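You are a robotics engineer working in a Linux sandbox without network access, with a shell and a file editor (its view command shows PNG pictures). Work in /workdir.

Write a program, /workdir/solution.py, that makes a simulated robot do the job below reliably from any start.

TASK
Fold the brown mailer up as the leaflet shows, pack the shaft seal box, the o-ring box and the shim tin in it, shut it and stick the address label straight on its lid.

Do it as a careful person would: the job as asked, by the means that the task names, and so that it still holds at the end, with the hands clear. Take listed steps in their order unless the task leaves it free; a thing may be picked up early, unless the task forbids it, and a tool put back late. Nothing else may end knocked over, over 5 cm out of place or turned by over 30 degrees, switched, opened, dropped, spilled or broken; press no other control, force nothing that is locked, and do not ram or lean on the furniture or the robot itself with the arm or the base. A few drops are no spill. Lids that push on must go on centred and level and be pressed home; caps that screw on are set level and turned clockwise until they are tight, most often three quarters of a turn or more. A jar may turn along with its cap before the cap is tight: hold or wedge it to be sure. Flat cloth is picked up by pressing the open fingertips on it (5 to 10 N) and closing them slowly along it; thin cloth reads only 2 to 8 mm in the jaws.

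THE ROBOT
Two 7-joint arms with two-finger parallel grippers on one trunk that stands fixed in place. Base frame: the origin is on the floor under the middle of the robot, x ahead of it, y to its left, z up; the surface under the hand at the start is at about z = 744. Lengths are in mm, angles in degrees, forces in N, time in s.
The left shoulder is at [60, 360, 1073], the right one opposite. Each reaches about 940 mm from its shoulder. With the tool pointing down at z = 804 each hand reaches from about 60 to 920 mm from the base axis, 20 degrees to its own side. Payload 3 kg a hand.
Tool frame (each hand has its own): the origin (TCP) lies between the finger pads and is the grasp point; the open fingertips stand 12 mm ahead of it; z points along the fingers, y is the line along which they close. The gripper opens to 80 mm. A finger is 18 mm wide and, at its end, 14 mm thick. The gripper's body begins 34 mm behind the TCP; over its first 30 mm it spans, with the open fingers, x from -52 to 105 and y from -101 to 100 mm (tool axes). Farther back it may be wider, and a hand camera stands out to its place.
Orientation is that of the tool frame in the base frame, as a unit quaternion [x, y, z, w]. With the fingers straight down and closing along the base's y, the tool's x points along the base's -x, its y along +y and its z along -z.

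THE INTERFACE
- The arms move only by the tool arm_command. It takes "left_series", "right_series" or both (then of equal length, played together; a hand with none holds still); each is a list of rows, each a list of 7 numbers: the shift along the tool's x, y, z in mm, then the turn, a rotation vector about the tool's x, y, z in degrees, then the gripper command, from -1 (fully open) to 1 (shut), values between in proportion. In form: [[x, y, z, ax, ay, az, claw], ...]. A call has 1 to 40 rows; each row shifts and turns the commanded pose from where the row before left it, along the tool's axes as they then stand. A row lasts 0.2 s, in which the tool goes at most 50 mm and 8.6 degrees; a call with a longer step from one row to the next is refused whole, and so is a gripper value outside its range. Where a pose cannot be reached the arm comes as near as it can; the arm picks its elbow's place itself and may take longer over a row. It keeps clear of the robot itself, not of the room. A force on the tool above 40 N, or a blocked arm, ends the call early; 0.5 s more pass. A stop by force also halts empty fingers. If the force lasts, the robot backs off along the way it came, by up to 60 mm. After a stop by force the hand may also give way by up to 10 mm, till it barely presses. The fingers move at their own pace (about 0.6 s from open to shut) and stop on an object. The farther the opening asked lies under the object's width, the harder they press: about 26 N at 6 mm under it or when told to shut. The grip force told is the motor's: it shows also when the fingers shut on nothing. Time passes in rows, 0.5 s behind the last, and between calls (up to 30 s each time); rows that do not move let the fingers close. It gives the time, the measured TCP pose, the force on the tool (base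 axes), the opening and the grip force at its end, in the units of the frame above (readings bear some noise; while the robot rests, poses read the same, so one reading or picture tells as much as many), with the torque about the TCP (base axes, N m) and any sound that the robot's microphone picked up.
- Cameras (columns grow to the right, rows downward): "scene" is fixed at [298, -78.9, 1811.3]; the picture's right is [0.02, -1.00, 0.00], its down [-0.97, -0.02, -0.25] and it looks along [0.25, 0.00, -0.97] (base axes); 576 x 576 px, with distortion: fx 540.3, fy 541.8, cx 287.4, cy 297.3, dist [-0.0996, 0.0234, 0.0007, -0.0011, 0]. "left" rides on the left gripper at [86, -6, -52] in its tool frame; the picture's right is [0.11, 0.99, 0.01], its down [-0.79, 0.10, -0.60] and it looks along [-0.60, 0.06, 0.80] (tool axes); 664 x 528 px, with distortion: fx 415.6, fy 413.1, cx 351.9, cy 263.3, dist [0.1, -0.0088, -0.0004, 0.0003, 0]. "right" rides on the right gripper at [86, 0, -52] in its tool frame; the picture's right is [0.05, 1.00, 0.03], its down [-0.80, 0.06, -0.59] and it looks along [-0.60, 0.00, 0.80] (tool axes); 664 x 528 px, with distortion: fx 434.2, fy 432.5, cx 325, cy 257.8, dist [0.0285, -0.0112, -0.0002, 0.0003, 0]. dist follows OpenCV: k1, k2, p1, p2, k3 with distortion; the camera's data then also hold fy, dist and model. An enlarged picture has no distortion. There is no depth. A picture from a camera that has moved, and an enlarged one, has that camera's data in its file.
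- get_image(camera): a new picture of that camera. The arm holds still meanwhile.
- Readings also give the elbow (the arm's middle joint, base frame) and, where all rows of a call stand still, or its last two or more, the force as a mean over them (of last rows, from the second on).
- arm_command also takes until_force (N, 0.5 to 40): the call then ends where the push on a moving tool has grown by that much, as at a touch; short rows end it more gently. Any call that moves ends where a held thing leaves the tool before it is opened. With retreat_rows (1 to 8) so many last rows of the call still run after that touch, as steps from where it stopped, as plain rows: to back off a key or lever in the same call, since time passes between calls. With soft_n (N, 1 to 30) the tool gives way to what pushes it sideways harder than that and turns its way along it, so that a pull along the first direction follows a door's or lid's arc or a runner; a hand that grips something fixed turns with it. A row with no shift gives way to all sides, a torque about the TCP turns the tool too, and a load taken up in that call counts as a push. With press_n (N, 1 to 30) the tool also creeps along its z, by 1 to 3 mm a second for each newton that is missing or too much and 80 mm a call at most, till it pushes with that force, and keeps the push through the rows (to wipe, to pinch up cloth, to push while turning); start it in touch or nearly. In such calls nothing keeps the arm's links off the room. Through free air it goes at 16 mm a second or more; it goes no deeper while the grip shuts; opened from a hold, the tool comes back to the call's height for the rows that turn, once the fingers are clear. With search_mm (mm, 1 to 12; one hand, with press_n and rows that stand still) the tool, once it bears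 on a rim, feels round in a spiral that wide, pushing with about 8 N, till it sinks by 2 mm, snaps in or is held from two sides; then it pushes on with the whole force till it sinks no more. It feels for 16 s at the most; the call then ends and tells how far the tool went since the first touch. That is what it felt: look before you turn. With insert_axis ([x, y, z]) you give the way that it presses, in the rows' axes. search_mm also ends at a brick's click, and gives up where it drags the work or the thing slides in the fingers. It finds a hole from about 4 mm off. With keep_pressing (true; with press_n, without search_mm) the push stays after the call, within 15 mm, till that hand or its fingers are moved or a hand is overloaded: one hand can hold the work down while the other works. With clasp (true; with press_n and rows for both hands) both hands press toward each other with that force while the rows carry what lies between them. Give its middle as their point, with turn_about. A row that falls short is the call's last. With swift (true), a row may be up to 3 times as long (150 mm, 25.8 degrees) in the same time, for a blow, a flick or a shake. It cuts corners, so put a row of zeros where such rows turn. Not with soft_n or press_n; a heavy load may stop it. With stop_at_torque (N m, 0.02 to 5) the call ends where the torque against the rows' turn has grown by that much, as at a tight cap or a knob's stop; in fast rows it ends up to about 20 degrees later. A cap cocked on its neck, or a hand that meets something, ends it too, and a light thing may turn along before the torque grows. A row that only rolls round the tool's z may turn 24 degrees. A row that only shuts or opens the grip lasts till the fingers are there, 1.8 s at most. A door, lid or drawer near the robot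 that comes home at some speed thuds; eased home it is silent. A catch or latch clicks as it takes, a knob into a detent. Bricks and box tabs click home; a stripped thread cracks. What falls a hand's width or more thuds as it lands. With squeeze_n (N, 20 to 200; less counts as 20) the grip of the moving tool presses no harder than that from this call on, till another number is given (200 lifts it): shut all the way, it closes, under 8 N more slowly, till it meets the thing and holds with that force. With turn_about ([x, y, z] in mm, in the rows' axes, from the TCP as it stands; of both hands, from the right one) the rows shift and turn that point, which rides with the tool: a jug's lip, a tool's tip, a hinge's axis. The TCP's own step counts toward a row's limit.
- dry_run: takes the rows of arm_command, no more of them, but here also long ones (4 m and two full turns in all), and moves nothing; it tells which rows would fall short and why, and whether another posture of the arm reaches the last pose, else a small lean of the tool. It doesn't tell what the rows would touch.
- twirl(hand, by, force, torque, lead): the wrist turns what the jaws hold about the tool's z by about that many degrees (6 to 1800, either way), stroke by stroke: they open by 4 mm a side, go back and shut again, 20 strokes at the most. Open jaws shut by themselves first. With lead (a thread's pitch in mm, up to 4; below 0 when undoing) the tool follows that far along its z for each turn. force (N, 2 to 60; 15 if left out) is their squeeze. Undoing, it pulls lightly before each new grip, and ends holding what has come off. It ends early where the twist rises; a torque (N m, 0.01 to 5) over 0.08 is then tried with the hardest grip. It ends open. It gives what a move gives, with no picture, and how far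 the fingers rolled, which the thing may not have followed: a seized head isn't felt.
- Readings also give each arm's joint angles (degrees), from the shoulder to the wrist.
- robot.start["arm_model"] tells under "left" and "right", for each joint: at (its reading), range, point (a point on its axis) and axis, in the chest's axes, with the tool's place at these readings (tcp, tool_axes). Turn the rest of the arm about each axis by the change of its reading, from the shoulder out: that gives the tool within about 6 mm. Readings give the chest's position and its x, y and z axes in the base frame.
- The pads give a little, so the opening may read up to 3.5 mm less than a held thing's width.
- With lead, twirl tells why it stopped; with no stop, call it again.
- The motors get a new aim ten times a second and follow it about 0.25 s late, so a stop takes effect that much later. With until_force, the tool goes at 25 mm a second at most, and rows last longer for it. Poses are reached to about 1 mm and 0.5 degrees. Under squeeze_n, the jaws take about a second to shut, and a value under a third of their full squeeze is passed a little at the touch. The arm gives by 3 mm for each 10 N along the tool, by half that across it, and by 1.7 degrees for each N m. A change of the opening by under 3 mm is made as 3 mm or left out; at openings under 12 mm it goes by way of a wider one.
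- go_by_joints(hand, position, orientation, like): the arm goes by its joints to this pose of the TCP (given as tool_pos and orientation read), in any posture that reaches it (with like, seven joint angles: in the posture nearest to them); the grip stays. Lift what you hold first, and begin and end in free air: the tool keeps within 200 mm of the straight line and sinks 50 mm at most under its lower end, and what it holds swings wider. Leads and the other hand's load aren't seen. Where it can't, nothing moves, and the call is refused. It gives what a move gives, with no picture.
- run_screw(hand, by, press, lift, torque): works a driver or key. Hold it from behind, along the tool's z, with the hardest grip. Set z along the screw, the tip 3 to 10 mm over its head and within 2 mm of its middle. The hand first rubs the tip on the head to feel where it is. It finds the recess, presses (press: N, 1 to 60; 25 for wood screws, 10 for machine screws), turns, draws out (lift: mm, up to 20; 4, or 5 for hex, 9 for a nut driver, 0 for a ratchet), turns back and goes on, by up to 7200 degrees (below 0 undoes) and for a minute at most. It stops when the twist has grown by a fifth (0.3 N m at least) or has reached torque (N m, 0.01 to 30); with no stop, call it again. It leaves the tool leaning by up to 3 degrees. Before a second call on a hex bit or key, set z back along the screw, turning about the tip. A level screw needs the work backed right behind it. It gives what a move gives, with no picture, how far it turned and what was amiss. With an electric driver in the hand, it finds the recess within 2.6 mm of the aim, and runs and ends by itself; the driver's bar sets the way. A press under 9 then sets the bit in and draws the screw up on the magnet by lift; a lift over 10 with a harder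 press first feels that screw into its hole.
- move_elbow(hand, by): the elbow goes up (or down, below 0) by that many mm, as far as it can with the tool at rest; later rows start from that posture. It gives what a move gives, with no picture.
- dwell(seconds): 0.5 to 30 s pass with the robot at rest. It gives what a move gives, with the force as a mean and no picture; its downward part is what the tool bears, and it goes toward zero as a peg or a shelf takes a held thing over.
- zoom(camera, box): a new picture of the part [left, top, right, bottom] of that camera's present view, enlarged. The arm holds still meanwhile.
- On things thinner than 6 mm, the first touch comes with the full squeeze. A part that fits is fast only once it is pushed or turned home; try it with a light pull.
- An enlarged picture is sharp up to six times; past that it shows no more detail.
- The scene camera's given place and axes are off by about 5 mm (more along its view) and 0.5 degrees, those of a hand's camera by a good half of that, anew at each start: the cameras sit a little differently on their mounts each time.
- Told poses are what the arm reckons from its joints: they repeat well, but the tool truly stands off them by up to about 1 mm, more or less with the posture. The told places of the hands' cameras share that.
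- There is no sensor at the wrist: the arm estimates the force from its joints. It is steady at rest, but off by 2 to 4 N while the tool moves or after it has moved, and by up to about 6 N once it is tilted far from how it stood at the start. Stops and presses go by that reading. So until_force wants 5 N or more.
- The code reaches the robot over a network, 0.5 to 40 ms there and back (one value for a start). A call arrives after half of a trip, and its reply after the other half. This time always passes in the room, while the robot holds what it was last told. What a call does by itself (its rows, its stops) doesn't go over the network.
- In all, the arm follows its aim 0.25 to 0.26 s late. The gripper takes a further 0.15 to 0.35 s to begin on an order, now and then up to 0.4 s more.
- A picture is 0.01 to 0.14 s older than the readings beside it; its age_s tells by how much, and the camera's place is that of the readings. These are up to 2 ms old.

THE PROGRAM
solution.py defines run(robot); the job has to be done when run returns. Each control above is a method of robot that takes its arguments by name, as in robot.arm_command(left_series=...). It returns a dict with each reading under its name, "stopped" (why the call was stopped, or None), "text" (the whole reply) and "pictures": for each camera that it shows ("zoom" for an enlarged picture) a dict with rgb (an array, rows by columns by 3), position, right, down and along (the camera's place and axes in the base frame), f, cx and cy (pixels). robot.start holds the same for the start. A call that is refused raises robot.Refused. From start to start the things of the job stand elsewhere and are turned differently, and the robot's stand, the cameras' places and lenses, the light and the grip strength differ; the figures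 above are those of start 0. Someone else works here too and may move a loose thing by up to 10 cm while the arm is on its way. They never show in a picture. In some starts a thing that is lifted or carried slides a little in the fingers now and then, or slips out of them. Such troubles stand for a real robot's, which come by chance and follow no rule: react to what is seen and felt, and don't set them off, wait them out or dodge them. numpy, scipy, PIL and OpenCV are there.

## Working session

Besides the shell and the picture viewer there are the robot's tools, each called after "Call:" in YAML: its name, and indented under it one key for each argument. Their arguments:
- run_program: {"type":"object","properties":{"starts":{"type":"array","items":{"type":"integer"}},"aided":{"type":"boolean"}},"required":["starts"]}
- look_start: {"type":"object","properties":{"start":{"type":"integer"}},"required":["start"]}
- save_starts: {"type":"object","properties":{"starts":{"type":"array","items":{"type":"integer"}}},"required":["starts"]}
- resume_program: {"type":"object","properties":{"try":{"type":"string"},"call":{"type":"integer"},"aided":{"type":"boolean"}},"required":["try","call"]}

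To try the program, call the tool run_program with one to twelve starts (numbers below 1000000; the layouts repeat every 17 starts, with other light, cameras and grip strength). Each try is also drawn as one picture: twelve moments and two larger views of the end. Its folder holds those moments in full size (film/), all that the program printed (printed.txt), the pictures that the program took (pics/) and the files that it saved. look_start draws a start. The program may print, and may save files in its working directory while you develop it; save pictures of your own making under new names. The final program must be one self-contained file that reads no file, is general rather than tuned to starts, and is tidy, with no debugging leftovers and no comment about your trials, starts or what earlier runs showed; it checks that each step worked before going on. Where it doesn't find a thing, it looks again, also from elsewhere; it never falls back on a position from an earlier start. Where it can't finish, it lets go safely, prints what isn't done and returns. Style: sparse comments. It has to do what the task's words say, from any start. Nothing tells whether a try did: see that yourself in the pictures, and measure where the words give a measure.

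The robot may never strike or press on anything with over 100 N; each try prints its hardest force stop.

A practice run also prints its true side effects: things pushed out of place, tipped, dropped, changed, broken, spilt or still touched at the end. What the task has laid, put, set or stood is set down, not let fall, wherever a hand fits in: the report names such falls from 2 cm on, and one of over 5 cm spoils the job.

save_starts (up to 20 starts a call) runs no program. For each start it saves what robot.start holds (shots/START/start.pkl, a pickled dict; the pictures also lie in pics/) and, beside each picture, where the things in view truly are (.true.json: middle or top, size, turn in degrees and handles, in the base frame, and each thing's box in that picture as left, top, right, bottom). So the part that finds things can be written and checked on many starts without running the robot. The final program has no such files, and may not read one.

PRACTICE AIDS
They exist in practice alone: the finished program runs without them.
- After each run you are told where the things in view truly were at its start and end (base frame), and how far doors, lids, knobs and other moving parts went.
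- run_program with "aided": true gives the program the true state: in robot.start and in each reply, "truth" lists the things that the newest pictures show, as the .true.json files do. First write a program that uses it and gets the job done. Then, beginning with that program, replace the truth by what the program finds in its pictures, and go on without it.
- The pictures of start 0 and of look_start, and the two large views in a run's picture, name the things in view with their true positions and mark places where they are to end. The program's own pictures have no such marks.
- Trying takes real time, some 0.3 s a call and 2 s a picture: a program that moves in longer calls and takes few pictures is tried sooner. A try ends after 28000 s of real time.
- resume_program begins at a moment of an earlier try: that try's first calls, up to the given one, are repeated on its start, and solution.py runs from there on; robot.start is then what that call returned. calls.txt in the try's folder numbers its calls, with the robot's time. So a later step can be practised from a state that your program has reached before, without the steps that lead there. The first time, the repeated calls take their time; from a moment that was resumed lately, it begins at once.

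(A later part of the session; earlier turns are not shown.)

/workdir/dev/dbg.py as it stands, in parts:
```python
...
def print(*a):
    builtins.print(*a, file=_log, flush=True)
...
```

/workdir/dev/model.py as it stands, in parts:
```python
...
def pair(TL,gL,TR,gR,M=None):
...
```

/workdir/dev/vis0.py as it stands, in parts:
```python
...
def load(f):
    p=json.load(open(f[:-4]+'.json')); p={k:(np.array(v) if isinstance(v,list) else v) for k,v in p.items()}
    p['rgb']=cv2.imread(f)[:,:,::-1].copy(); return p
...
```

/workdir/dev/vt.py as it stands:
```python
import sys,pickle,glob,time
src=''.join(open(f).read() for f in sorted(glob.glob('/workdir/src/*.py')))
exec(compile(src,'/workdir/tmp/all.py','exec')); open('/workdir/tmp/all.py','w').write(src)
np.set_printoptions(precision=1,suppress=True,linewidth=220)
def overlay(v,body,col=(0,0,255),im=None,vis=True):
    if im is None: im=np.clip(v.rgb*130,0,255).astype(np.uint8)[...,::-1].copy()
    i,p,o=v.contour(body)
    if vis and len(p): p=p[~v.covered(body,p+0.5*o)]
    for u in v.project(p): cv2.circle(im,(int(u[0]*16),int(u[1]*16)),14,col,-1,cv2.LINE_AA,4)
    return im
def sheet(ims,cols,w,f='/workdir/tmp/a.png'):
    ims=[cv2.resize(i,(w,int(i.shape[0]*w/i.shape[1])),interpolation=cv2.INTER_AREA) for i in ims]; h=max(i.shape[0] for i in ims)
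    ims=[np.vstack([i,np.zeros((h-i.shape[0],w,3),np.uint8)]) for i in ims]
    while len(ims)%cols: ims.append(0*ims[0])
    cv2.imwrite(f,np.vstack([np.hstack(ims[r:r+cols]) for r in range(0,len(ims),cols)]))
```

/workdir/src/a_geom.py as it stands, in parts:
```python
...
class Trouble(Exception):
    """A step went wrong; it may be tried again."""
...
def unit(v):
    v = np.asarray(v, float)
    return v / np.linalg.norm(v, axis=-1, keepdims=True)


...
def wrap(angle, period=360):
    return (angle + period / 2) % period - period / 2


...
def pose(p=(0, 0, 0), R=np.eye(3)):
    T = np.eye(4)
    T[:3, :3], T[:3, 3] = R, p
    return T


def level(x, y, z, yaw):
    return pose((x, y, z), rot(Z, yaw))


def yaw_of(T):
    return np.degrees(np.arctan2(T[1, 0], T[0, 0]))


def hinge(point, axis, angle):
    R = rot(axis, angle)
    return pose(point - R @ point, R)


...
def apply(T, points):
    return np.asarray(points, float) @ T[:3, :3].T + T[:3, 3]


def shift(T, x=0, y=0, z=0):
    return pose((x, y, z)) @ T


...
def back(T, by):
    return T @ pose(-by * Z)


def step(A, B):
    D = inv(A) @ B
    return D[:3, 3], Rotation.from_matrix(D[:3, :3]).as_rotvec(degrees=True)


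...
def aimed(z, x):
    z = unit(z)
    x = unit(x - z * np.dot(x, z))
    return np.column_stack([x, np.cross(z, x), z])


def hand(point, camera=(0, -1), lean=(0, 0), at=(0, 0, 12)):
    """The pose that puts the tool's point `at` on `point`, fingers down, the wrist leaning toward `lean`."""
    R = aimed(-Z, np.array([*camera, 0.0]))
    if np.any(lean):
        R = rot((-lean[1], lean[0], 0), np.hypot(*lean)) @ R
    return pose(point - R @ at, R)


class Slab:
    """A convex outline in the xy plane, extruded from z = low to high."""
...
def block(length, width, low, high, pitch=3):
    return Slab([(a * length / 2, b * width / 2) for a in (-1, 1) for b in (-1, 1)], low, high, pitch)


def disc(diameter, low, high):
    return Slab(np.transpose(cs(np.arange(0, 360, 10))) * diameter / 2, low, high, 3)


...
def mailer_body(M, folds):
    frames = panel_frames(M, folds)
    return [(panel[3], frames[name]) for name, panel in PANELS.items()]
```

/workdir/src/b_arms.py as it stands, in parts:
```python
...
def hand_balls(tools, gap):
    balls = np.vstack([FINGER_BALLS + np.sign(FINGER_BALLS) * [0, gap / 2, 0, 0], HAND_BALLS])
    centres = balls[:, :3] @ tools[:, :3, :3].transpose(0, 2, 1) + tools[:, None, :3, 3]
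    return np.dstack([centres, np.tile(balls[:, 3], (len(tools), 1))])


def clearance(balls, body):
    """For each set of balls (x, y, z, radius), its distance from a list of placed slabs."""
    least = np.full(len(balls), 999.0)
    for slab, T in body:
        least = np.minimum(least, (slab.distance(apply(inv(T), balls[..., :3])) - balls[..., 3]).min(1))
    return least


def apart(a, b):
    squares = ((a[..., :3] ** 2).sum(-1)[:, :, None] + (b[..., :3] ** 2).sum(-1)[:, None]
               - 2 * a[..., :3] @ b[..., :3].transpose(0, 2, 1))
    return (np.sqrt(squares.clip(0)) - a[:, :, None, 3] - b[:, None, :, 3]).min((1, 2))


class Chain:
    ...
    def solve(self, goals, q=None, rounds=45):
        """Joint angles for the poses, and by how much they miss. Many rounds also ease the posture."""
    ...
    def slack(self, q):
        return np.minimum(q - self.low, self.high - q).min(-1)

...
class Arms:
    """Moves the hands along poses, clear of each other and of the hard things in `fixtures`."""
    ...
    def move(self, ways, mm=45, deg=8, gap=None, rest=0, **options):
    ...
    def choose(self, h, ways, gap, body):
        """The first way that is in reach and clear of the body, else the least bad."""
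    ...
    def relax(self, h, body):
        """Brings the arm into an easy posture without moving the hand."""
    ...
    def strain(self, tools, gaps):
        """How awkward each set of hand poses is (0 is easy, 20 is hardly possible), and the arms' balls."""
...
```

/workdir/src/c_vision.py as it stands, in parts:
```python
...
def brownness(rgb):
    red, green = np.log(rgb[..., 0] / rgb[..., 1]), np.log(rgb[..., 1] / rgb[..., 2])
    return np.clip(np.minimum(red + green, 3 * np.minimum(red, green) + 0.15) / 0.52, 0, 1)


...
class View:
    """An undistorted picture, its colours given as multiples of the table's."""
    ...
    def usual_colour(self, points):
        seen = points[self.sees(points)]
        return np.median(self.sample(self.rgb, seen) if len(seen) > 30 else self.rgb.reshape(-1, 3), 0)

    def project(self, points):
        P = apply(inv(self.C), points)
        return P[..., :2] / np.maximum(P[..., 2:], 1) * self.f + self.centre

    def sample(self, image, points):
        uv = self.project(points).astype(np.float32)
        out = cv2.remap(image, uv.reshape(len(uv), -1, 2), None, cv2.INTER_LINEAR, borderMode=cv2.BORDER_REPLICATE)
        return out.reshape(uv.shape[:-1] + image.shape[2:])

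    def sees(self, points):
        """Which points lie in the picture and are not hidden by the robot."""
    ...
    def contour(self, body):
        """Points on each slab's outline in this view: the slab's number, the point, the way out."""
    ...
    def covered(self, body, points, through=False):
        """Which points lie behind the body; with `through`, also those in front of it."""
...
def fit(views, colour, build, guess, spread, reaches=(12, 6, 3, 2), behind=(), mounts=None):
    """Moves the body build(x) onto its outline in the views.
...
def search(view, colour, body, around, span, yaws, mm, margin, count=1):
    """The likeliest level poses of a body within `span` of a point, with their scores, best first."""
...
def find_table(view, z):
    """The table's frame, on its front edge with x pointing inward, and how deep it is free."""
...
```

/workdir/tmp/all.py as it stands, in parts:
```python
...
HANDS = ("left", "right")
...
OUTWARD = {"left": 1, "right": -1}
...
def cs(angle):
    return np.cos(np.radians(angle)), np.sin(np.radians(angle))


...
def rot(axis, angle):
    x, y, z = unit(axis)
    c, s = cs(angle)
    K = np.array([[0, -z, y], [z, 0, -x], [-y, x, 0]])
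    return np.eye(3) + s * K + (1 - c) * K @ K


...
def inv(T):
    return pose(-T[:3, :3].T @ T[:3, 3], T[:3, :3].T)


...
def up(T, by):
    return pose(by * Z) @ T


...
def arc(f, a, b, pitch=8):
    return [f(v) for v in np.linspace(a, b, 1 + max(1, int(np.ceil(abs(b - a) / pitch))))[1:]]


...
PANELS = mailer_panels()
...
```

```bash
cd /workdir && cat >> src/c_vision.py <<'E'


def scan(views, M, folds, name, angles):
    """The angle at which one fold, with all that hangs on it, best explains the pictures."""
    moving = [name]
    for other, panel in PANELS.items():
        if panel[0] in moving:
            moving.append(other)
    scores = np.zeros(len(angles))
    for i, angle in enumerate(angles):
        body = mailer_body(M, {**folds, name: angle})
        for view in views:
            _, points, out = view.contour([part for part, other in zip(body, PANELS) if other in moving])
            if len(points):
                rgb = view.sample(view.rgb, points[:, None] + np.arange(-4.5, 4, 1.5)[:, None] * out[:, None])
                contrast = np.abs(np.log(rgb[:, 2:] / rgb[:, :-2])).max((1, 2))
                shown = ~view.covered(body, points + 0.5 * out)
                scores[i] += (shown * (np.clip(contrast / 0.25, 0, 1) - 0.5)).sum()
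                scores[i] -= (brownness(rgb[:, :2]).max(1) < 0.4).sum()
    return float(angles[np.argmax(scores - 0.05 * np.abs(angles - folds[name]))])
E
cat > src/d_scripts.py <<'E'


# ---------------------------------------------------------------- manoeuvres
# A script lists the moves of two hands in the mailer's frame, with the worker on the right and the
# holder on the left. For the other side it is mirrored.

WORKER, HOLDER = range(2)
LOOK = (None, None, {})


def work(way=None, **how):
    return WORKER, way, how


def hold(way=None, **how):
    return HOLDER, way, how


def wall_axes(end, angle):
    """Of the front (-1) or back (1) wall: its foot, the way up it, and its inner normal."""
    c, s = cs(angle)
    return 59.0 * end * Y, np.array([0, end * c, s]), np.array([0, -end * s, c])


def lid_frame(lid, wall=88):
    return pose(59 * Y, rot(X, wall)) @ pose(63 * Y, rot(X, lid))


def tuck_frame(lid, tuck, wall=88):
    return lid_frame(lid, wall) @ pose(114.4 * Y, rot(X, tuck))


def front_grip(angle, x=-60, lean=20):
    foot, rise, _ = wall_axes(-1, angle)
    return pose(foot + x * X + 49 * rise, aimed(-rise, np.sign(x) * X) @ rot(Y, -lean))


SIDE_GRIP = hand((-89.7, -33, 40), lean=(0, -20))


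def press_down(T):
    return [hold([up(T, 60), up(T, 12)]), hold(up(T, -7), mm=5)]


def front_script(over):
    """Scoops the front wall up where it overhangs the table, pinches it and creases it."""
    def scoop(y, z, lean=26):
        return hand((55, y, z), (1, 0), (0, -lean), (0, 40, 12))

    def lift(angle):
        c, s = np.multiply(cs(angle), np.interp(angle, [20, 45], [56, 49]))
        return scoop(-59 - c, s, np.interp(angle, [40, 80], [26, 10]))

    def pinch(angle, gap=0):
        return front_grip(angle, 55, np.interp(angle, [68, 90], [10, 0])) @ pose(-max(0, gap / 2 - 1.5) * Y)

    press = hand((-15, 80, 1.5), (-1, 0), (-18, -0.5), (9, 54, 12))
    rest = 0.6 * over
    return [hold(up(press, 90), gap=80, far=True), work(scoop(-140, 80), gap=80, far=True), LOOK,
            *press_down(press),
            work([scoop(-138, 60), scoop(-138, -10), scoop(-121, -10)], mm=15),
            work([scoop(-116, -9), lift(20)], mm=5), work(arc(lift, 20, 72)),
            *[work(pinch(68, gap), gap=gap) for gap in (80, 60, 40, 20)], work(pinch(68), gap=0, rest=4),
            hold([up(press, 110), hand((-230, 0, 150), (-1, 0))]),
            work(arc(pinch, 68, over), rest=32), work(arc(pinch, over, rest)), work(gap=44, rest=4),
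            work(back(pinch(rest), 70), mm=15)]


def back_lift_script(front):
    """Tips the blank up by its front wall, gets a finger under the lid and lifts it."""
    def lift(angle, clear=0):
        s, c = cs(np.interp(angle, [20, 80], [70, 90]))
        reach = 162 + clear - np.interp(angle, [20, 60], [8, 13])
        lean = np.interp(angle, [4, 35, 90], [32, 14, 0]), np.interp(angle, [20, 80], [4, 15])
        return hand(59 * Y + rot(X, angle) @ [106, reach, -1.5], (c, -s), lean @ np.array([[s, c], [c, -s]]),
                    (0, -40, 12))

    press = hand((-15, -10, 1.5))
    return [work(up(lift(4, 22), 110), gap=80, far=True), hold(arc(front_grip, front, front - 18), deg=4),
            work([lift(4, 22), lift(4)], mm=20), hold(arc(front_grip, front - 18, front - 4), deg=3),
            hold(gap=50, rest=4), hold(back(front_grip(front - 4), 60), mm=15, free=True),
            hold([up(hand((-60, -30, 0), (-1, -1)), 130), up(press, 120)], gap=80), *press_down(press),
            work(arc(lift, 4, 95, 6), rest=10),
            work(arc(lift, 95, 40, 6) + [lift(40, 24), up(lift(40, 24), 70)]), hold(up(press, 110))]


def back_over_script(angle, over):
    """Lays the back wall over the floor and presses its crease."""
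    def point(angle, reach, off=0):
        return 59 * Y + rot(X, angle) @ [45, reach, -off]

    def push(angle, reach=218):
        return hand(point(angle, reach), (1, 0), (10, np.interp(angle, [90, 148], [0, 32])), (0, -40, 12))

    def root(angle, reach=56, off=1.5, lean=25):
        return hand(point(angle, reach, off), (1, 0), (5, lean), (0, 14, 12))

    def ease(angle):
        return root(angle, 215, lean=np.interp(angle, [80, 125], [10, 32]))

    press, low = hand((-190, 0, 1.5), (-1, 0)), angle - 8
    return [hold(up(press, 100), gap=80, far=True), work(up(push(low + 2, 245), 70), gap=80, far=True), LOOK,
            *press_down(press), work([push(low + 2, 245), push(low - 1, 232), push(low)]),
            work(arc(push, low, 148, 5)), work(root(143, 140, lean=32), mm=15), work(gap=0),
            work([root(133, 64, 3, 30), root(133)], mm=15), work(arc(root, 133, over, 2), rest=40),
            work(arc(root, over, 133, 5) + [root(133, 64, 3, 30), root(130, 140, lean=32), ease(125)], mm=15),
            work(arc(ease, 125, 80) + [up(ease(80), 50)]), hold(up(press, 100))]


def lid_back_script(lid):
    def push(angle):
        return hand(apply(lid_frame(angle), (55, 145, 1.5)), lean=(5, 0), at=(-9, 0, 12))

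    return [work(up(push(lid + 13), 55), gap=20, far=True), work(push(lid + 13)),
            work(arc(push, lid + 13, -35), rest=8), work(arc(push, -35, 5) + [hand((200, -20, 210))])]


def ear_script(end, wall):
    foot, rise, inward = wall_axes(end, wall)

    def push(angle, off=0):
        c, s = cs(angle)
        if end < 0:
            R = hand((0, 0, 0), lean=(5, -np.interp(angle, [0, 90], [90 - wall, 0])))[:3, :3]
        else:
            camera = np.array(cs(-np.interp(angle, [0, 75, 150], [0, 90, 100])))
            lean = np.interp(angle, [0, 50, 100, 150], [25, 20, 24, 28]) * camera
            R = hand((0, 0, 0), camera, lean + [np.interp(angle, [0, 40, 90, 150], [0, 8, 10, 13]), 0])[:3, :3]
        behind = s * X - c * inward
        clear = 1.5 + off + np.abs(behind @ R) @ [9, 7, 0]
        return pose(foot + 89.7 * X + 40 * (c * X + s * inward) + 36 * rise + clear * behind - R @ [0, 47, 12], R)

    return [work(shift(push(0, 32), 30, 0, 100), gap=80, far=True), work([shift(push(0, 32), 20), push(0, 28)]),
            work(arc(push, 0, 153, 10), mm=12, rest=12),
            work(arc(push, 150, 75, 12) + [shift(push(75), 20), shift(push(75), 50, 0, 80)])]


def side_script(front, foot):
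    """Tips the mailer about x = foot, gets a finger under the side flap and raises it."""
    def scoop(x, z, lean=25):
        return hand((x, -10, z), lean=(lean, -np.interp(z, [10, 80], [0, 12])), at=(0, -40, 12))

    def lift(angle):
        c, s = np.multiply(cs(angle), np.interp(angle, [8, 45, 90], [121, 114, 110]))
        return scoop(93 + c, s, np.interp(angle, [20, 90], [25, 15]))

    grip = front_grip(front)
    return [work(scoop(245, 110), gap=80, far=True), hold(hinge(foot * X, Y, -np.degrees(38 / (226 - foot))) @ grip),
            work([scoop(245, 10), scoop(216, 10)], mm=25), hold(up(grip, -4), mm=6, rest=1),
            work(arc(lift, 5, 100), rest=16), work(arc(lift, 100, 40) + [up(lift(40), 70)])]


def roll_script(side):
    """Stands the side up and rolls its liner in over the ears."""
    def touch(point, normal, lean):
        R = hand((0, 0, 0), lean=(lean, -16))[:3, :3]
        return pose(point + normal * (1.5 + 7 * abs(normal @ R[:, 1])) - R @ [0, 37, 12], R)

    def stand(angle):
        c, s = cs(angle)
        return touch(np.array([93 + 112 * c, -10, 112 * s]), np.array([s, 0, -c]), 10)

    def roll(angle):
        (c, s), (ch, sh) = cs(angle), cs(angle / 2)
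        reach = np.interp(angle, [0, 90, 180], [42, 44, 40])
        return touch(np.array([93 - 6.6 * sh - reach * s, -10, 63.2 + 6.6 * ch + reach * c]), np.array([c, 0, s]),
                     np.interp(angle, [30, 130], [10, 0]))

    low = side - 8
    return [work(shift(stand(low), 15, 0, 70), gap=60, far=True), hold(up(front_grip(90), -4)),
            work([shift(stand(low), 15)] + arc(stand, low, 90), rest=1), work(arc(roll, 0, 150, 10), rest=1),
            work([astride(60, x=68), astride(60, x=78)], mm=5, deg=5),
            work(astride(44, x=78), gap=44), work(astride(28, x=78), gap=28)]


def astride(gap, z=23.5, x=84.9):
    return hand((x + gap / 2, -20, z), lean=(0, -4))


LOCK_SCRIPT = [work(astride(10), gap=0, rest=4), work(astride(10, 15), mm=4, rest=2),
               work(astride(14, 15), gap=15, rest=4)]
UNLOCK_SCRIPT = [work(astride(12, 28)), work(gap=40), work(astride(12, 120))]


def tuck_script(lid, tuck, over):
    """Pinches the tuck flap and creases it while the lid swings back."""
    def pinch(angle):
        bend = np.interp(angle, [-115, -70, max(lid, -69)], [over, 92, tuck])
        T = tuck_frame(angle, bend, np.interp(angle, [lid - 20, lid], [86, 88]))
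        return pose(apply(T, (45, 44, 0)), aimed(-T[:3, 1], X))

    start = max(lid, -69)
    return [work(back(pinch(start), 50), gap=44, far=True), work(pinch(start), mm=20), work(gap=0, rest=3),
            work(arc(pinch, start, -115), rest=35), work(arc(pinch, -115, -65)), work(gap=50, rest=3),
            work(back(pinch(-65), 60), mm=20)]


def wing_script(lid, over):
    def push(angle):
        c, s = cs(angle)
        R = hand((0, 0, 0), lean=(np.interp(angle, [70, 160], [40, 15]), -14))[:3, :3]
        flank = np.interp(angle, [50, 80], [1, 0])
        reach = 41 + 12 * flank
        T = lid_frame(lid + np.interp(angle, [0, 20, 90, 160], [0, 5, 0, -8]))
        point = apply(T, (82.3 + reach * c + 1.5 * s, 62, reach * s - 1.5 * c))
        return pose(point + R @ (14 * flank * unit((0, -12, 42)) - [0, 14, 12]), R)

    return [work(shift(push(0), 40, 0, 110), gap=0, far=True), work(shift(push(0), 18)), work(push(0), mm=8),
            work(arc(push, 0, over, 10), rest=34),
            work(arc(push, over, 80, 12) + [shift(push(80), 25), shift(push(80), 60, 0, 60)])]


def on_lid(lid, along, lean, gap=80, x=25, wall=91, off=0):
    return hand(apply(lid_frame(lid, wall), (x, along, -1.5 - off)), (1, 0), (0, lean), (0, -gap / 2, 12))


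def shut_script(lid):
    """Swings the lid over with a finger on it and a finger on the tuck flap, which so clears the front wall."""
    def push(angle):
        return on_lid(angle, 106, np.interp(angle, [-70, -25, 10], [30, 10, -10]), x=40, wall=88,
                      off=np.interp(angle, [-70, 0], [4, 0]))

    def span(angle, tuck):
        across = apply(tuck_frame(angle, tuck, 91), (0, 31, -1.5)) - apply(lid_frame(angle, 91), (0, 80, -1.5))
        return np.degrees(np.arctan2(across[2], -across[1])), np.linalg.norm(across)

    def swing(start, end, tuck):
        return work(arc(lambda angle: on_lid(angle, 80, *span(angle, tuck)), start, end, 3),
                    gap=span(0, tuck)[1], mm=6, rest=1)

    lean, gap = np.add(span(68, 115), (10, 15))

    def press(angle):
        return on_lid(angle, 80, np.interp(angle, [68, 74, 90], [lean, 0, 3]), gap)

    low = min(lid, 0) - 2
    return [work(shift(push(low), 0, 20, 110), gap=80, far=True), work(shift(push(low), 0, 20, -2)),
            work(push(low), mm=8), work(arc(push, low, 6, 5), rest=2),
            work([on_lid(0, 100, 10), on_lid(0, 80, span(0, 78)[0])]),
            *[swing(0, 0, tuck) for tuck in (78, 95, 112, 130)],
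            hold(SIDE_GRIP), hold(gap=30, rest=2),
            hold([back(SIDE_GRIP, 45), hand((-220, -90, 130), lean=(0, -10))], free=True),
            swing(0, 50, 130), swing(50, 50, 115), swing(50, 68, 115), work(press(68), gap=gap, mm=4, rest=1),
            work(arc(press, 68, 93, 2), rest=30), work(up(press(93), 40), mm=8), work(up(press(93), 110))]


def label_hand(x, y, z, swivel=0):
    """Fingers leaning over from the front, the jaws closing across the label's faces."""
    T = hand((x, y, z), (1, 0), (0, -52))
    return T @ hinge(12 * Z, Y, -swivel)


def label_script(swivel):
    """Lands the label's far end on the lid, pins it there, lets go and presses it down along its length."""
    def lay(free):
        return label_hand(20, -33 + 0.29 * free, 64.5 + 0.71 * free, swivel)

    pin = hand((16, 24, 63.5), (-1, 1), (-30, 25), (9, 0, 12))
    loose = lay(21) @ pose(-5 * Y)
    script = [hold(back(pin, 150), gap=0, far=True), work(up(lay(71), 60), gap=0, far=True), LOOK,
              work([up(lay(71), 60), up(lay(71), 6)], mm=20), work([lay(68), lay(21)], mm=4, rest=1),
              hold([back(pin, 150), up(pin, 12)], mm=25), hold(up(pin, -4), mm=4, rest=2),
              work(loose, gap=12, rest=4), work(shift(loose, 0, -30), mm=3),
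              work([shift(loose, 0, -60), hand((200, -90, 170), (1, 0), (20, -20))])]
    for y in (10, -5, -20, -34):
        dab = hand((20, y, 63.5), (-1, 1), (-10, 10), (9, 0, 12))
        script += [hold([up(pin, 10), up(dab, 10)], mm=15), hold(up(dab, -4), mm=4, rest=2)]
        pin = dab
    return script + [hold(up(pin, 70))]


def mirrored(way, side):
    return np.diag([side, 1, 1, 1.0]) @ np.reshape(way, (-1, 4, 4)) @ np.diag([1, side, 1, 1.0])


def key_moments(script, side):
    """A few distinct moments of a script, each with the hands' poses and openings."""
    names = HANDS[::-side]
    poses, gaps, moments = {}, dict.fromkeys(HANDS, 0), []

    def alike(a, b):
        return a.keys() == b.keys() and all(
            np.linalg.norm(np.concatenate(step(a[h], b[h])) * [1, 1, 1, 3, 3, 3]) < 60 for h in a)

    for role, way, how in script:
        if role is not None:
            gaps[names[role]] = how.get("gap", gaps[names[role]])
        if way is not None:
            way = mirrored(way, side)
            for poses[names[role]] in [way[-1], *way]:
                if not any(alike(poses, other) for other, _ in moments):
                    moments.append((dict(poses), dict(gaps)))
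    return moments


def cage_tip(corner, camera, play):
    """A shut fingertip on the table in an inner corner of the flat blank."""
    x, y = corner
    normals, offsets = ([(x, 0), (0.34 * x, 0.94)], (77, 243.9)) if y == 2 else ([(x, 0), (0, y)], (143.7, 60.3))
    bulk = np.abs(normals) @ ((9, 14) if camera[0] else (14, 9))
    return hand(np.r_[np.linalg.solve(normals, bulk + offsets + play), -1.5], camera)


CAGES = [pair[::order] for x in (1, -1) for pair in (((x, -1), (-x, 1)), ((x, -1), (-x, 2))) for order in (1, -1)]
E
cat > src/e_bench.py <<'E'


# ---------------------------------------------------------------- the bench

class Thing:
    """A part or the label: its size and, once it is found, the pose of the middle of its underside."""

    def __init__(self, name, colour, size, spread, period):
        self.name, self.colour, self.spread, self.period = name, colour, spread, period
        self.size = self.usual = np.array(size, float)
        self.T = None

    def outline(self, size):
        length, width, height = size
        return block(length, width, 0, height) if self.period else disc(0.87 * width, height - 0.2, height)

    def body(self):
        length, width, height = self.size
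        return [(block(length, width, 0, height, 20) if self.period else disc(width, 0, height), self.T)]

    def find(self, views, around, span, behind=(), lift=0.3):
        """Looks for it within `span` of a point of the surface that it lies on; the first view leads."""
        top = self.size[2] * Z
        yaws = np.arange(0, self.period or 1, 10)
        best = 0.5
        for score, guess in search(views[0], self.colour, [(self.outline(self.size), pose(-top))], around + top,
                                   span, yaws, 2, 8 if self.period else 4, 5):
            x, share, count = fit(views, self.colour, lambda x: [(self.outline(x[4:]), level(*x[:4]))],
                                  np.r_[guess[:3] - top, guess[3], self.usual], np.r_[9, 9, lift, 15, self.spread],
                                  (8, 5, 3, 2), behind)
            if score > 0.1 and count > 25 and share > best and (np.abs(x[4:] - self.usual) < 10).all():
                best, self.T, self.size = share, level(*x[:4]), x[4:]
            if best > 0.75:
                break
        return best > 0.5


class Bench:
    """What is known of the work place, and the ways to look at it and to get about in it."""

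    MIDDLE, SPAN = np.array([580.0, 50, 0]), (420, 650)

    def __init__(self, robot):
        self.robot, self.arms = robot, Arms(robot)
        self.mounts = {camera: np.zeros(6) for camera in ("scene", *HANDS)}
        self.white = {}
        self.scene = View("scene", robot.start["pictures"]["scene"], np.zeros(6), np.zeros((0, 4)))
        self.z, self.M, self.table = 744.0, None, None
        self.folds = {name: 0.0 for name in list(PANELS)[1:]}
        self.parts = [Thing("o-ring box", greenness, (69, 45, 17), (4, 3, 0.7), 180),
                      Thing("shaft seal box", purpleness, (51, 51, 18), (3, 3, 0.7), 90),
                      Thing("shim tin", tinness, (47, 47, 17), (3, 3, 0.7), 0)]
        self.loose = list(self.parts)
        self.label = Thing("address label", paleness, (60, 85, 0.2), (0.7, 0.7, 0.001), 180)

    def mailer(self):
        return [] if self.M is None else mailer_body(self.M, self.folds)

    def part_bodies(self, but=None):
        return [slab for part in self.loose if part.T is not None and part is not but for slab in part.body()]

    def depth(self, points):
        return apply(inv(self.table), points)[..., 0]

    # Looking

    def view(self, camera, around=None, radius=290):
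        if camera == "scene" and around is not None:
            uv = self.scene.project(around + radius * np.vstack([np.eye(3), -X, -Y]) * [1, 1, 0.7])
            side = min(np.ptp(uv, axis=0).max() + 10, self.scene.size.min())
            corner = np.clip((uv.min(0) + uv.max(0) - side) / 2, 0, self.scene.size - side).astype(int)
            box = np.r_[corner, corner + int(side)].tolist()
            picture = self.robot.zoom(camera=camera, box=box)["pictures"]["zoom"]
        else:
            picture = self.robot.get_image(camera=camera)["pictures"][camera]
        view = View(camera, picture, self.mounts[camera], np.vstack([self.arms.balls(h)[0] for h in HANDS]))
        if camera not in self.white:
            bare = np.array([(x, y, self.z) for x in range(440, 740, 12) for y in range(-250, 600, 12)])
            self.white[camera] = view.usual_colour(bare[~view.covered(self.mailer(), bare, True)])
        view.rgb /= self.white[camera]
        return view

    def overview(self):
        for h in HANDS:
            s = OUTWARD[h]
            self.travel(h, hand((480, 480 * s, 1070), (-0.8, 0.6 * s)))
        self.arms.move({h: [hand((200, 760 * s, 1070), (-0.34, 0.94 * s))] for h, s in OUTWARD.items()})
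        view = self.view("scene")
        self.arms.move({h: [hand((480, 480 * s, 1070), (-0.5, 0.87 * s))] for h, s in OUTWARD.items()})
        return view

    def search_mailer(self, view):
        (score, x), = search(view, brownness, mailer_body(pose(), self.folds), self.MIDDLE + (self.z + 1.5) * Z,
                             np.add(self.SPAN, 100), np.arange(-180, 180, 4), 5, 20)
        return level(*x) if score > 0.35 else None

    def fit_mailer(self, views, M, doubtful):
        names = list(self.folds)

        def build(x):
            return mailer_body(level(x[0], x[1], self.z + 1.5, x[2]), dict(zip(names, x[3:])))

        folds = dict(self.folds)
        for name, (low, high) in doubtful.items():
            folds[name] = scan(views, M, folds, name, np.arange(low, high, 3 if name in ("back", "lid") else 5))
        spread = [3 if name in doubtful or abs(folds[name]) > 3 else 0.6 for name in names]
        x, share, count = fit(views, brownness, build, [*M[:2, 3], yaw_of(M), *folds.values()], [20, 20, 10, *spread],
                              behind=[*self.part_bodies(), *self.arms.fixtures.values()])
        return share * min(1, count / 80), level(x[0], x[1], self.z + 1.5, x[2]), dict(zip(names, x[3:]))

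    def look(self, doubtful=None):
        """Brings the mailer's pose and folds up to date; `doubtful` gives ranges for folds that may be far off."""
        views = [self.view(camera, apply(self.M, (0, 60, 0))) for camera in self.mounts]
        best = self.fit_mailer(views, self.M, doubtful or {})
        if best[0] < 0.7:
            wide = self.view("scene")
            M = self.search_mailer(wide)
            for start in (best[1], M):
                if start is not None:
                    start = self.fit_mailer(views + [wide], start, {})[1]
                    loose = {name: (angle - 40, angle + 41) for name, angle in self.folds.items() if abs(angle) > 3}
                    best = max(best, self.fit_mailer(views, start, {**loose, **(doubtful or {})}), key=lambda b: b[0])
        if best[0] < 0.45:
            raise Trouble("the mailer is not seen as expected")
        _, self.M, self.folds = best

    def gaze(self, point, camera, lean, distance):
        """A hand pose from which its camera looks at the point."""
        return hand(point, camera, lean * unit(camera), (86 - 0.5 * distance, 0, 0.866 * distance - 52))

    def ready(self, h):
        centre = self.MIDDLE + self.z * Z if self.M is None else apply(self.M, (0, 40, 30))
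        return self.gaze(centre, (-0.2, OUTWARD[h]), 22, 500)

    def stand_back(self):
        for h in HANDS:
            self.travel(h, self.ready(h), 80)

    def survey(self):
        wide = self.overview()
        self.M = self.search_mailer(wide)
        for h in HANDS:
            if self.M is None:
                self.travel(h, self.gaze(self.MIDDLE + self.z * Z, (0, OUTWARD[h]), -10, 560))
                self.M = self.search_mailer(self.view(h))
                self.travel(h, self.ready(h))
        if self.M is None:
            raise Trouble("the blank is not found")
        self.calibrate(wide)
        self.table, free = find_table(wide, self.z)
        self.arms.fixtures["leaflet"] = (block(330, 1600, -20, 0, 200),
                                         self.table @ pose(free * X, rot(Y, -54)) @ pose(165 * X))
        self.bare = wide
        for part in self.parts:
            if not part.find([wide], self.MIDDLE + self.z * Z, self.SPAN):
                self.hunt(part, 0)
        if not self.label.find([wide], self.MIDDLE + (self.z + 75) * Z, self.SPAN):
            self.hunt(self.label, 75)
        ends = [wide.plan(self.label.T, np.arange(-40, 41, 5), way * np.arange(55, 90, 5))[0] for way in (1, -1)]
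        if np.median(ends[0]) > np.median(ends[1]):
            self.label.T = self.label.T @ level(0, 0, 0, 180)
        self.note_feeder()

    def note_feeder(self):
        self.arms.fixtures["feeder"] = (block(122, 122, -75, 2, 50), self.label.T @ pose(39 * Y))
        self.arms.fixtures["label"] = (block(60, 85, -5, 2, 50), self.label.T)

    def calibrate(self, wide):
        """Fits the table's height and each camera's offset on its mount to views of the flat blank."""
        centre = apply(self.M, (0, 60, 0))
        self.stand_back()
        views = [wide] + [self.view(camera, centre) for camera in self.mounts]
        for h, s in OUTWARD.items():
            for camera, lean, distance in (((-1, 0), -20, 380), ((0, s), -10, 280), ((0.9, 0.44 * s), -15, 340)):
                self.arms.go(h, self.gaze(centre, camera, lean, distance), rest=1)
                views.append(self.view(h))
            self.travel(h, self.ready(h))

        def mounts(x):
            return dict(zip(self.mounts, x[4:].reshape(3, 6)))

        x, share, _ = fit(views, brownness, lambda x: mailer_body(level(*x[:4]), {}),
                          np.r_[self.M[:3, 3], yaw_of(self.M), np.zeros(18)],
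                          np.r_[20, 20, 20, 10, np.repeat([6, 0.5, 3, 0.3, 3, 0.3], 3)], (20, 10, 4, 2, 2),
                          mounts=mounts)
        if share < 0.8:
            raise Trouble("the views of the blank do not agree")
        self.M, self.mounts = level(*x[:4]), mounts(x)
        self.z = self.arms.table = x[2] - 1.5

    def hunt(self, thing, height):
        """Looks for a thing all over the table, with one camera after the other."""
        middle = self.MIDDLE + (self.z + height) * Z
        if thing.find([self.overview()], middle, self.SPAN, self.mailer()):
            return
        for h, x, y in (("left", -120, 300), ("left", 130, 300), ("left", -50, 0), ("right", -20, -320)):
            self.travel(h, self.gaze(middle + [x, y, 0], (-1, OUTWARD[h]), -20, 400), 80)
            found = thing.find([self.view(h)], middle, self.SPAN, self.mailer())
            self.travel(h, self.ready(h))
            if found:
                return
        raise Trouble(f"the {thing.name} is not found")

    # Getting about

    def travel(self, h, goal, gap=None, mm=45):
        """Takes a hand to a pose in free air, round whatever is in the way."""
        arms, start, body = self.arms, self.arms.aim[h], self.mailer() + self.part_bodies()
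        gap = arms.gap[h] if gap is None else gap
        ways = [[goal]]
        for height in (max(start[2, 3], goal[2, 3]), self.z + 170, self.z + 290):
            a, b = (up(T, max(0, height - T[2, 3])) for T in (start, goal))
            ways += [[a, b, goal], [shift(a, -40, 80 * OUTWARD[h]), shift(b, -40, 80 * OUTWARD[h]), goal]]
        ways += [[self.ready(h), goal], [a, self.ready(h), b, goal]]
        ways += [[back(start, 50)] + way for way in ways]
        arms.go(h, arms.choose(h, ways, max(gap, arms.gap[h]), body), gap=gap, mm=mm)
        arms.relax(h, body)

    def footprint(self, frames):
        points = np.vstack([apply(T, slab.edge[::7]) for slab, T in mailer_body(pose(), self.folds)])
        return np.array([np.c_[apply(M, points), np.zeros(len(points))] for M in frames])

    def rate(self, places, moments, limit=np.inf):
        """How awkward the moments are with the mailer at each place."""
        outline = self.footprint(places)
        floor = np.array([self.depth(apply(M, PANELS["floor"][3].corners)).min() for M in places])
        cost = ((25 - clearance(outline, self.arms.fixtures.values())).clip(0) / 4) ** 2 + ((20 - floor).clip(0) / 6) ** 2
        for poses, gaps in moments:
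            alive = cost < cost.min() + limit
            cost[alive] += self.arms.strain({h: places[alive] @ T for h, T in poses.items()}, gaps)[0]
            cost[~alive] += limit
        return cost

    def best_place(self, moments, places=None):
        if places is None:
            places = [level(x, y, self.z + 1.5, yaw) for x in range(380, 640, 30) for y in range(-110, 280, 30)
                      for yaw in (-120, -105, -90, -75, -60)] + [self.M]
        places = np.array(places)
        cost = self.rate(places, moments, 25)
        cost += [np.linalg.norm(M[:3, 3] - self.M[:3, 3]) / 100 + (wrap(yaw_of(M) + 90) / 20) ** 2
                 - 2 * np.allclose(M, self.M) for M in places]
        return places[cost.argmin()], cost.min()

    def route(self, goal):
        """Poses along which the mailer slides to the goal, clear of the fixtures and on the table."""
        middle = pose(50 * Y)
        a, b = (self.M @ middle)[:3, 3], (goal @ middle)[:3, 3]
        turn = wrap(yaw_of(goal) - yaw_of(self.M))
        best = (np.inf, None)
        for bulge in [(x, y, 0) for x in range(-90, 91, 30) for y in range(-60, 151, 30)]:
            length = np.linalg.norm(b - a) + 2 * np.linalg.norm(bulge)
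            if 0.03 * length > best[0]:
                continue
            frames = [level(*(a + t * (b - a) + np.sin(np.pi * t) * np.array(bulge)),
                            yaw_of(self.M) + turn * t * t * (3 - 2 * t)) @ inv(middle)
                      for t in np.linspace(0, 1, 4 + int(length / 25 + abs(turn) / 6))]
            room = clearance(self.footprint(frames), self.arms.fixtures.values())
            wanted = np.minimum(min(20, room[-1]), room[0] + 4 * np.arange(len(room)))
            brink = 95 - self.depth([apply(M, 50 * Y) for M in frames]).min()
            cost = (wanted - room).max() + max(0, brink) + 0.03 * length
            if cost < best[0]:
                best = (cost, frames)
        return np.array(best[1])

    # Handling the parts

    def grasp(self, part):
        """The easiest grip on a part: its cost, the hand's pose and the opening."""
        turns = {180: (0, 180), 90: (0, 90, 180, 270), 0: range(0, 360, 20)}[part.period]
        options = []
        for turn in turns:
            width = part.size[0 if part.period and turn % 180 else 1]
            T = part.T @ hand((part.size[2] - 8) * Z, cs(turn))
            awkward = self.arms.strain({"left": T[None]}, {"left": 80})[0][0] - T[:3, 0] @ [-1.5, 1, 0]
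            for play in (16, 9):
                room = clearance(hand_balls(T[None], width + play), self.mailer() + self.part_bodies(part))[0]
                options.append((awkward + max(0, 6 - room) ** 2 - play / 4, T, width, min(80, width + play)))
        return min(options, key=lambda option: option[0])

    def pick(self, part):
        """Takes a part with the left hand and gives the hand's pose in the part's frame."""
        arms, h = self.arms, "left"
        self.travel("right", self.ready("right"), 80)
        for _ in range(4):
            _, T, _, gap = self.grasp(part)
            self.travel(h, up(T, 80), 80)
            was = part.T[:3, 3] * [1, 1, 0] + self.z * Z
            if not part.find([self.view(h)], was, (170, 170), self.mailer()):
                self.hunt(part, 0)
            elif np.linalg.norm(part.T[:3, 3] - was) < 15:
                break
        _, T, width, gap = self.grasp(part)
        self.travel(h, up(T, 80), gap)
        arms.go(h, up(T, 20))
        arms.go(h, T, mm=7)
        arms.go(h, gap=0, rest=6, squeeze_n=20)
        if abs(arms.width(h) + 1.5 - width) > 5:
            raise Trouble(f"the {part.name} is not gripped")
        return inv(part.T) @ T

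    def bring(self, part, way, **how):
        width = self.arms.width("left")
        self.arms.go("left", way, **how)
        if self.arms.width("left") < width - 6:
            raise Trouble(f"the {part.name} slipped out")

    def set_down(self):
        self.arms.go("left", gap=self.arms.width("left") + 9, rest=3, squeeze_n=200)

    def make_room(self, balls, margin):
        """Moves the parts that lie near the balls to free spots on the left."""
        balls = balls.reshape(1, -1, 4)
        while blocking := [part for part in self.loose if clearance(balls, part.body())[0] < margin]:
            part = min(blocking, key=lambda part: self.grasp(part)[0])
            grip = self.pick(part)
            goal = self.free_spot(part, balls[0], margin)
            way = [part.T @ grip, goal @ grip]
            swept = np.c_[np.linspace(part.T[:3, 3], goal[:3, 3], 20) + 60 * Z, np.full(20, 45)]
            lift = 30 if clearance(swept[None], self.mailer())[0] > 0 else 90
            self.bring(part, [up(T, lift) for T in way] + [up(way[1], 10)], mm=25)
            self.bring(part, up(way[1], 0.5), mm=4)
            self.set_down()
            part.T = goal
            self.arms.go("left", up(way[1], 70), mm=25)

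    def free_spot(self, part, balls, margin):
        spots = np.array([(x, y, self.z) for x in range(320, 800, 20) for y in range(200, 600, 20)])
        spots = spots[self.depth(spots) > 75]
        rings = np.vstack([np.c_[r * np.transpose(cs(np.arange(0, 360, 20))), np.zeros(18)] for r in (35, 70)])
        patch = spots[:, None] + rings
        known = [(Slab([(-60, -60), (60, -60), (60, 60), (-60, 60)], 0, 30, 50), T) for T in self.first_places]
        tint = np.log(self.bare.sample(self.bare.rgb, patch))
        odd = (np.abs(tint[..., 1]) > 0.45) | (tint[..., 2] - tint[..., 0] > 0.15)
        cost = 30 * (odd & ~self.bare.covered(known, patch, True)).sum(1) + 2.0 * (~self.bare.sees(patch)).sum(1)
        around = np.c_[spots + 9 * Z, np.full(len(spots), 45)][:, None]
        room = apart(around, balls[None, balls[:, 2] - balls[:, 3] < self.z + 20 + margin])
        cost += 20 * (margin + 5 - room).clip(0) - np.minimum(room, 140) - 0.3 * spots[:, 1]
        cost += 20 * (32 - clearance(around, self.part_bodies(part) + list(self.arms.fixtures.values()))).clip(0)
        cost += 0.3 * np.linalg.norm(spots - part.T[:3, 3], axis=1)
        cost += 10 * self.arms.strain({"left": [pose(spot - part.T[:3, 3]) @ self.arms.aim["left"] for spot in spots]},
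                                      {"left": 80})[0]
        return pose(spots[cost.argmin()], part.T[:3, :3])

    def clear_for(self, route, moments, margin=20):
        hands = [hand_balls((route[-1] @ T)[None], gaps[h])[0] for poses, gaps in moments for h, T in poses.items()]
        outline = self.footprint(route).reshape(-1, 4) + [0, 0, 0, margin - 15]
        self.make_room(np.vstack([outline, *hands]), 15)


class Crew:
    """Both hands at work on one side of the mailer: 1 for its right, -1 for its left."""

    def __init__(self, bench, side):
        self.bench, self.side = bench, side
        self.hands = HANDS[::-side]
        self.held = None

    def play(self, script):
        for role, way, how in script:
            if role is None:
                self.bench.look()
                continue
            how = dict(how)
            frame = self.held if role == HOLDER and self.held is not None else self.bench.M
            way = None if way is None else frame @ mirrored(way, self.side)
            if how.pop("free", False):
                self.held = None
            if how.pop("far", False):
                self.bench.travel(self.hands[role], way[0], **how)
            else:
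                self.bench.arms.go(self.hands[role], way, **how)

    def take(self, grip, script):
        """Takes the mailer at grip() and carries it to where the script is easiest to play."""
        bench, holder = self.bench, self.hands[HOLDER]
        moments = key_moments([hold(grip(), gap=0)] + script, self.side)
        place, _ = bench.best_place(moments)
        bench.clear_for(bench.route(place), moments)
        self.rest(WORKER)
        self.play([hold(back(grip(), 70), gap=44, far=True), LOOK])
        self.grip = grip()
        self.play([hold([back(self.grip, 70), self.grip], mm=25), hold(gap=0, rest=3)])
        if not 1 < bench.arms.width(holder) < 14:
            raise Trouble("the mailer's wall is not gripped")
        self.held = bench.M
        if np.abs(np.concatenate(step(bench.M, place))).max() > 5:
            tools = bench.route(place) @ mirrored(self.grip, self.side)
            bench.arms.go(holder, [*up(tools, 3), tools[-1]], mm=12, deg=3)
            self.held = bench.M = place
            self.rest(WORKER)
        bench.look()

    def leave(self, grip):
        self.play([hold(grip), hold(gap=40, rest=3), hold(back(grip, 65), mm=20, free=True)])

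    def rest(self, role):
        self.bench.travel(self.hands[role], self.bench.ready(self.hands[role]), 80)

    def check(self, expected):
        """Stands back and measures the folds; `expected` gives each one's usual angle and possible range."""
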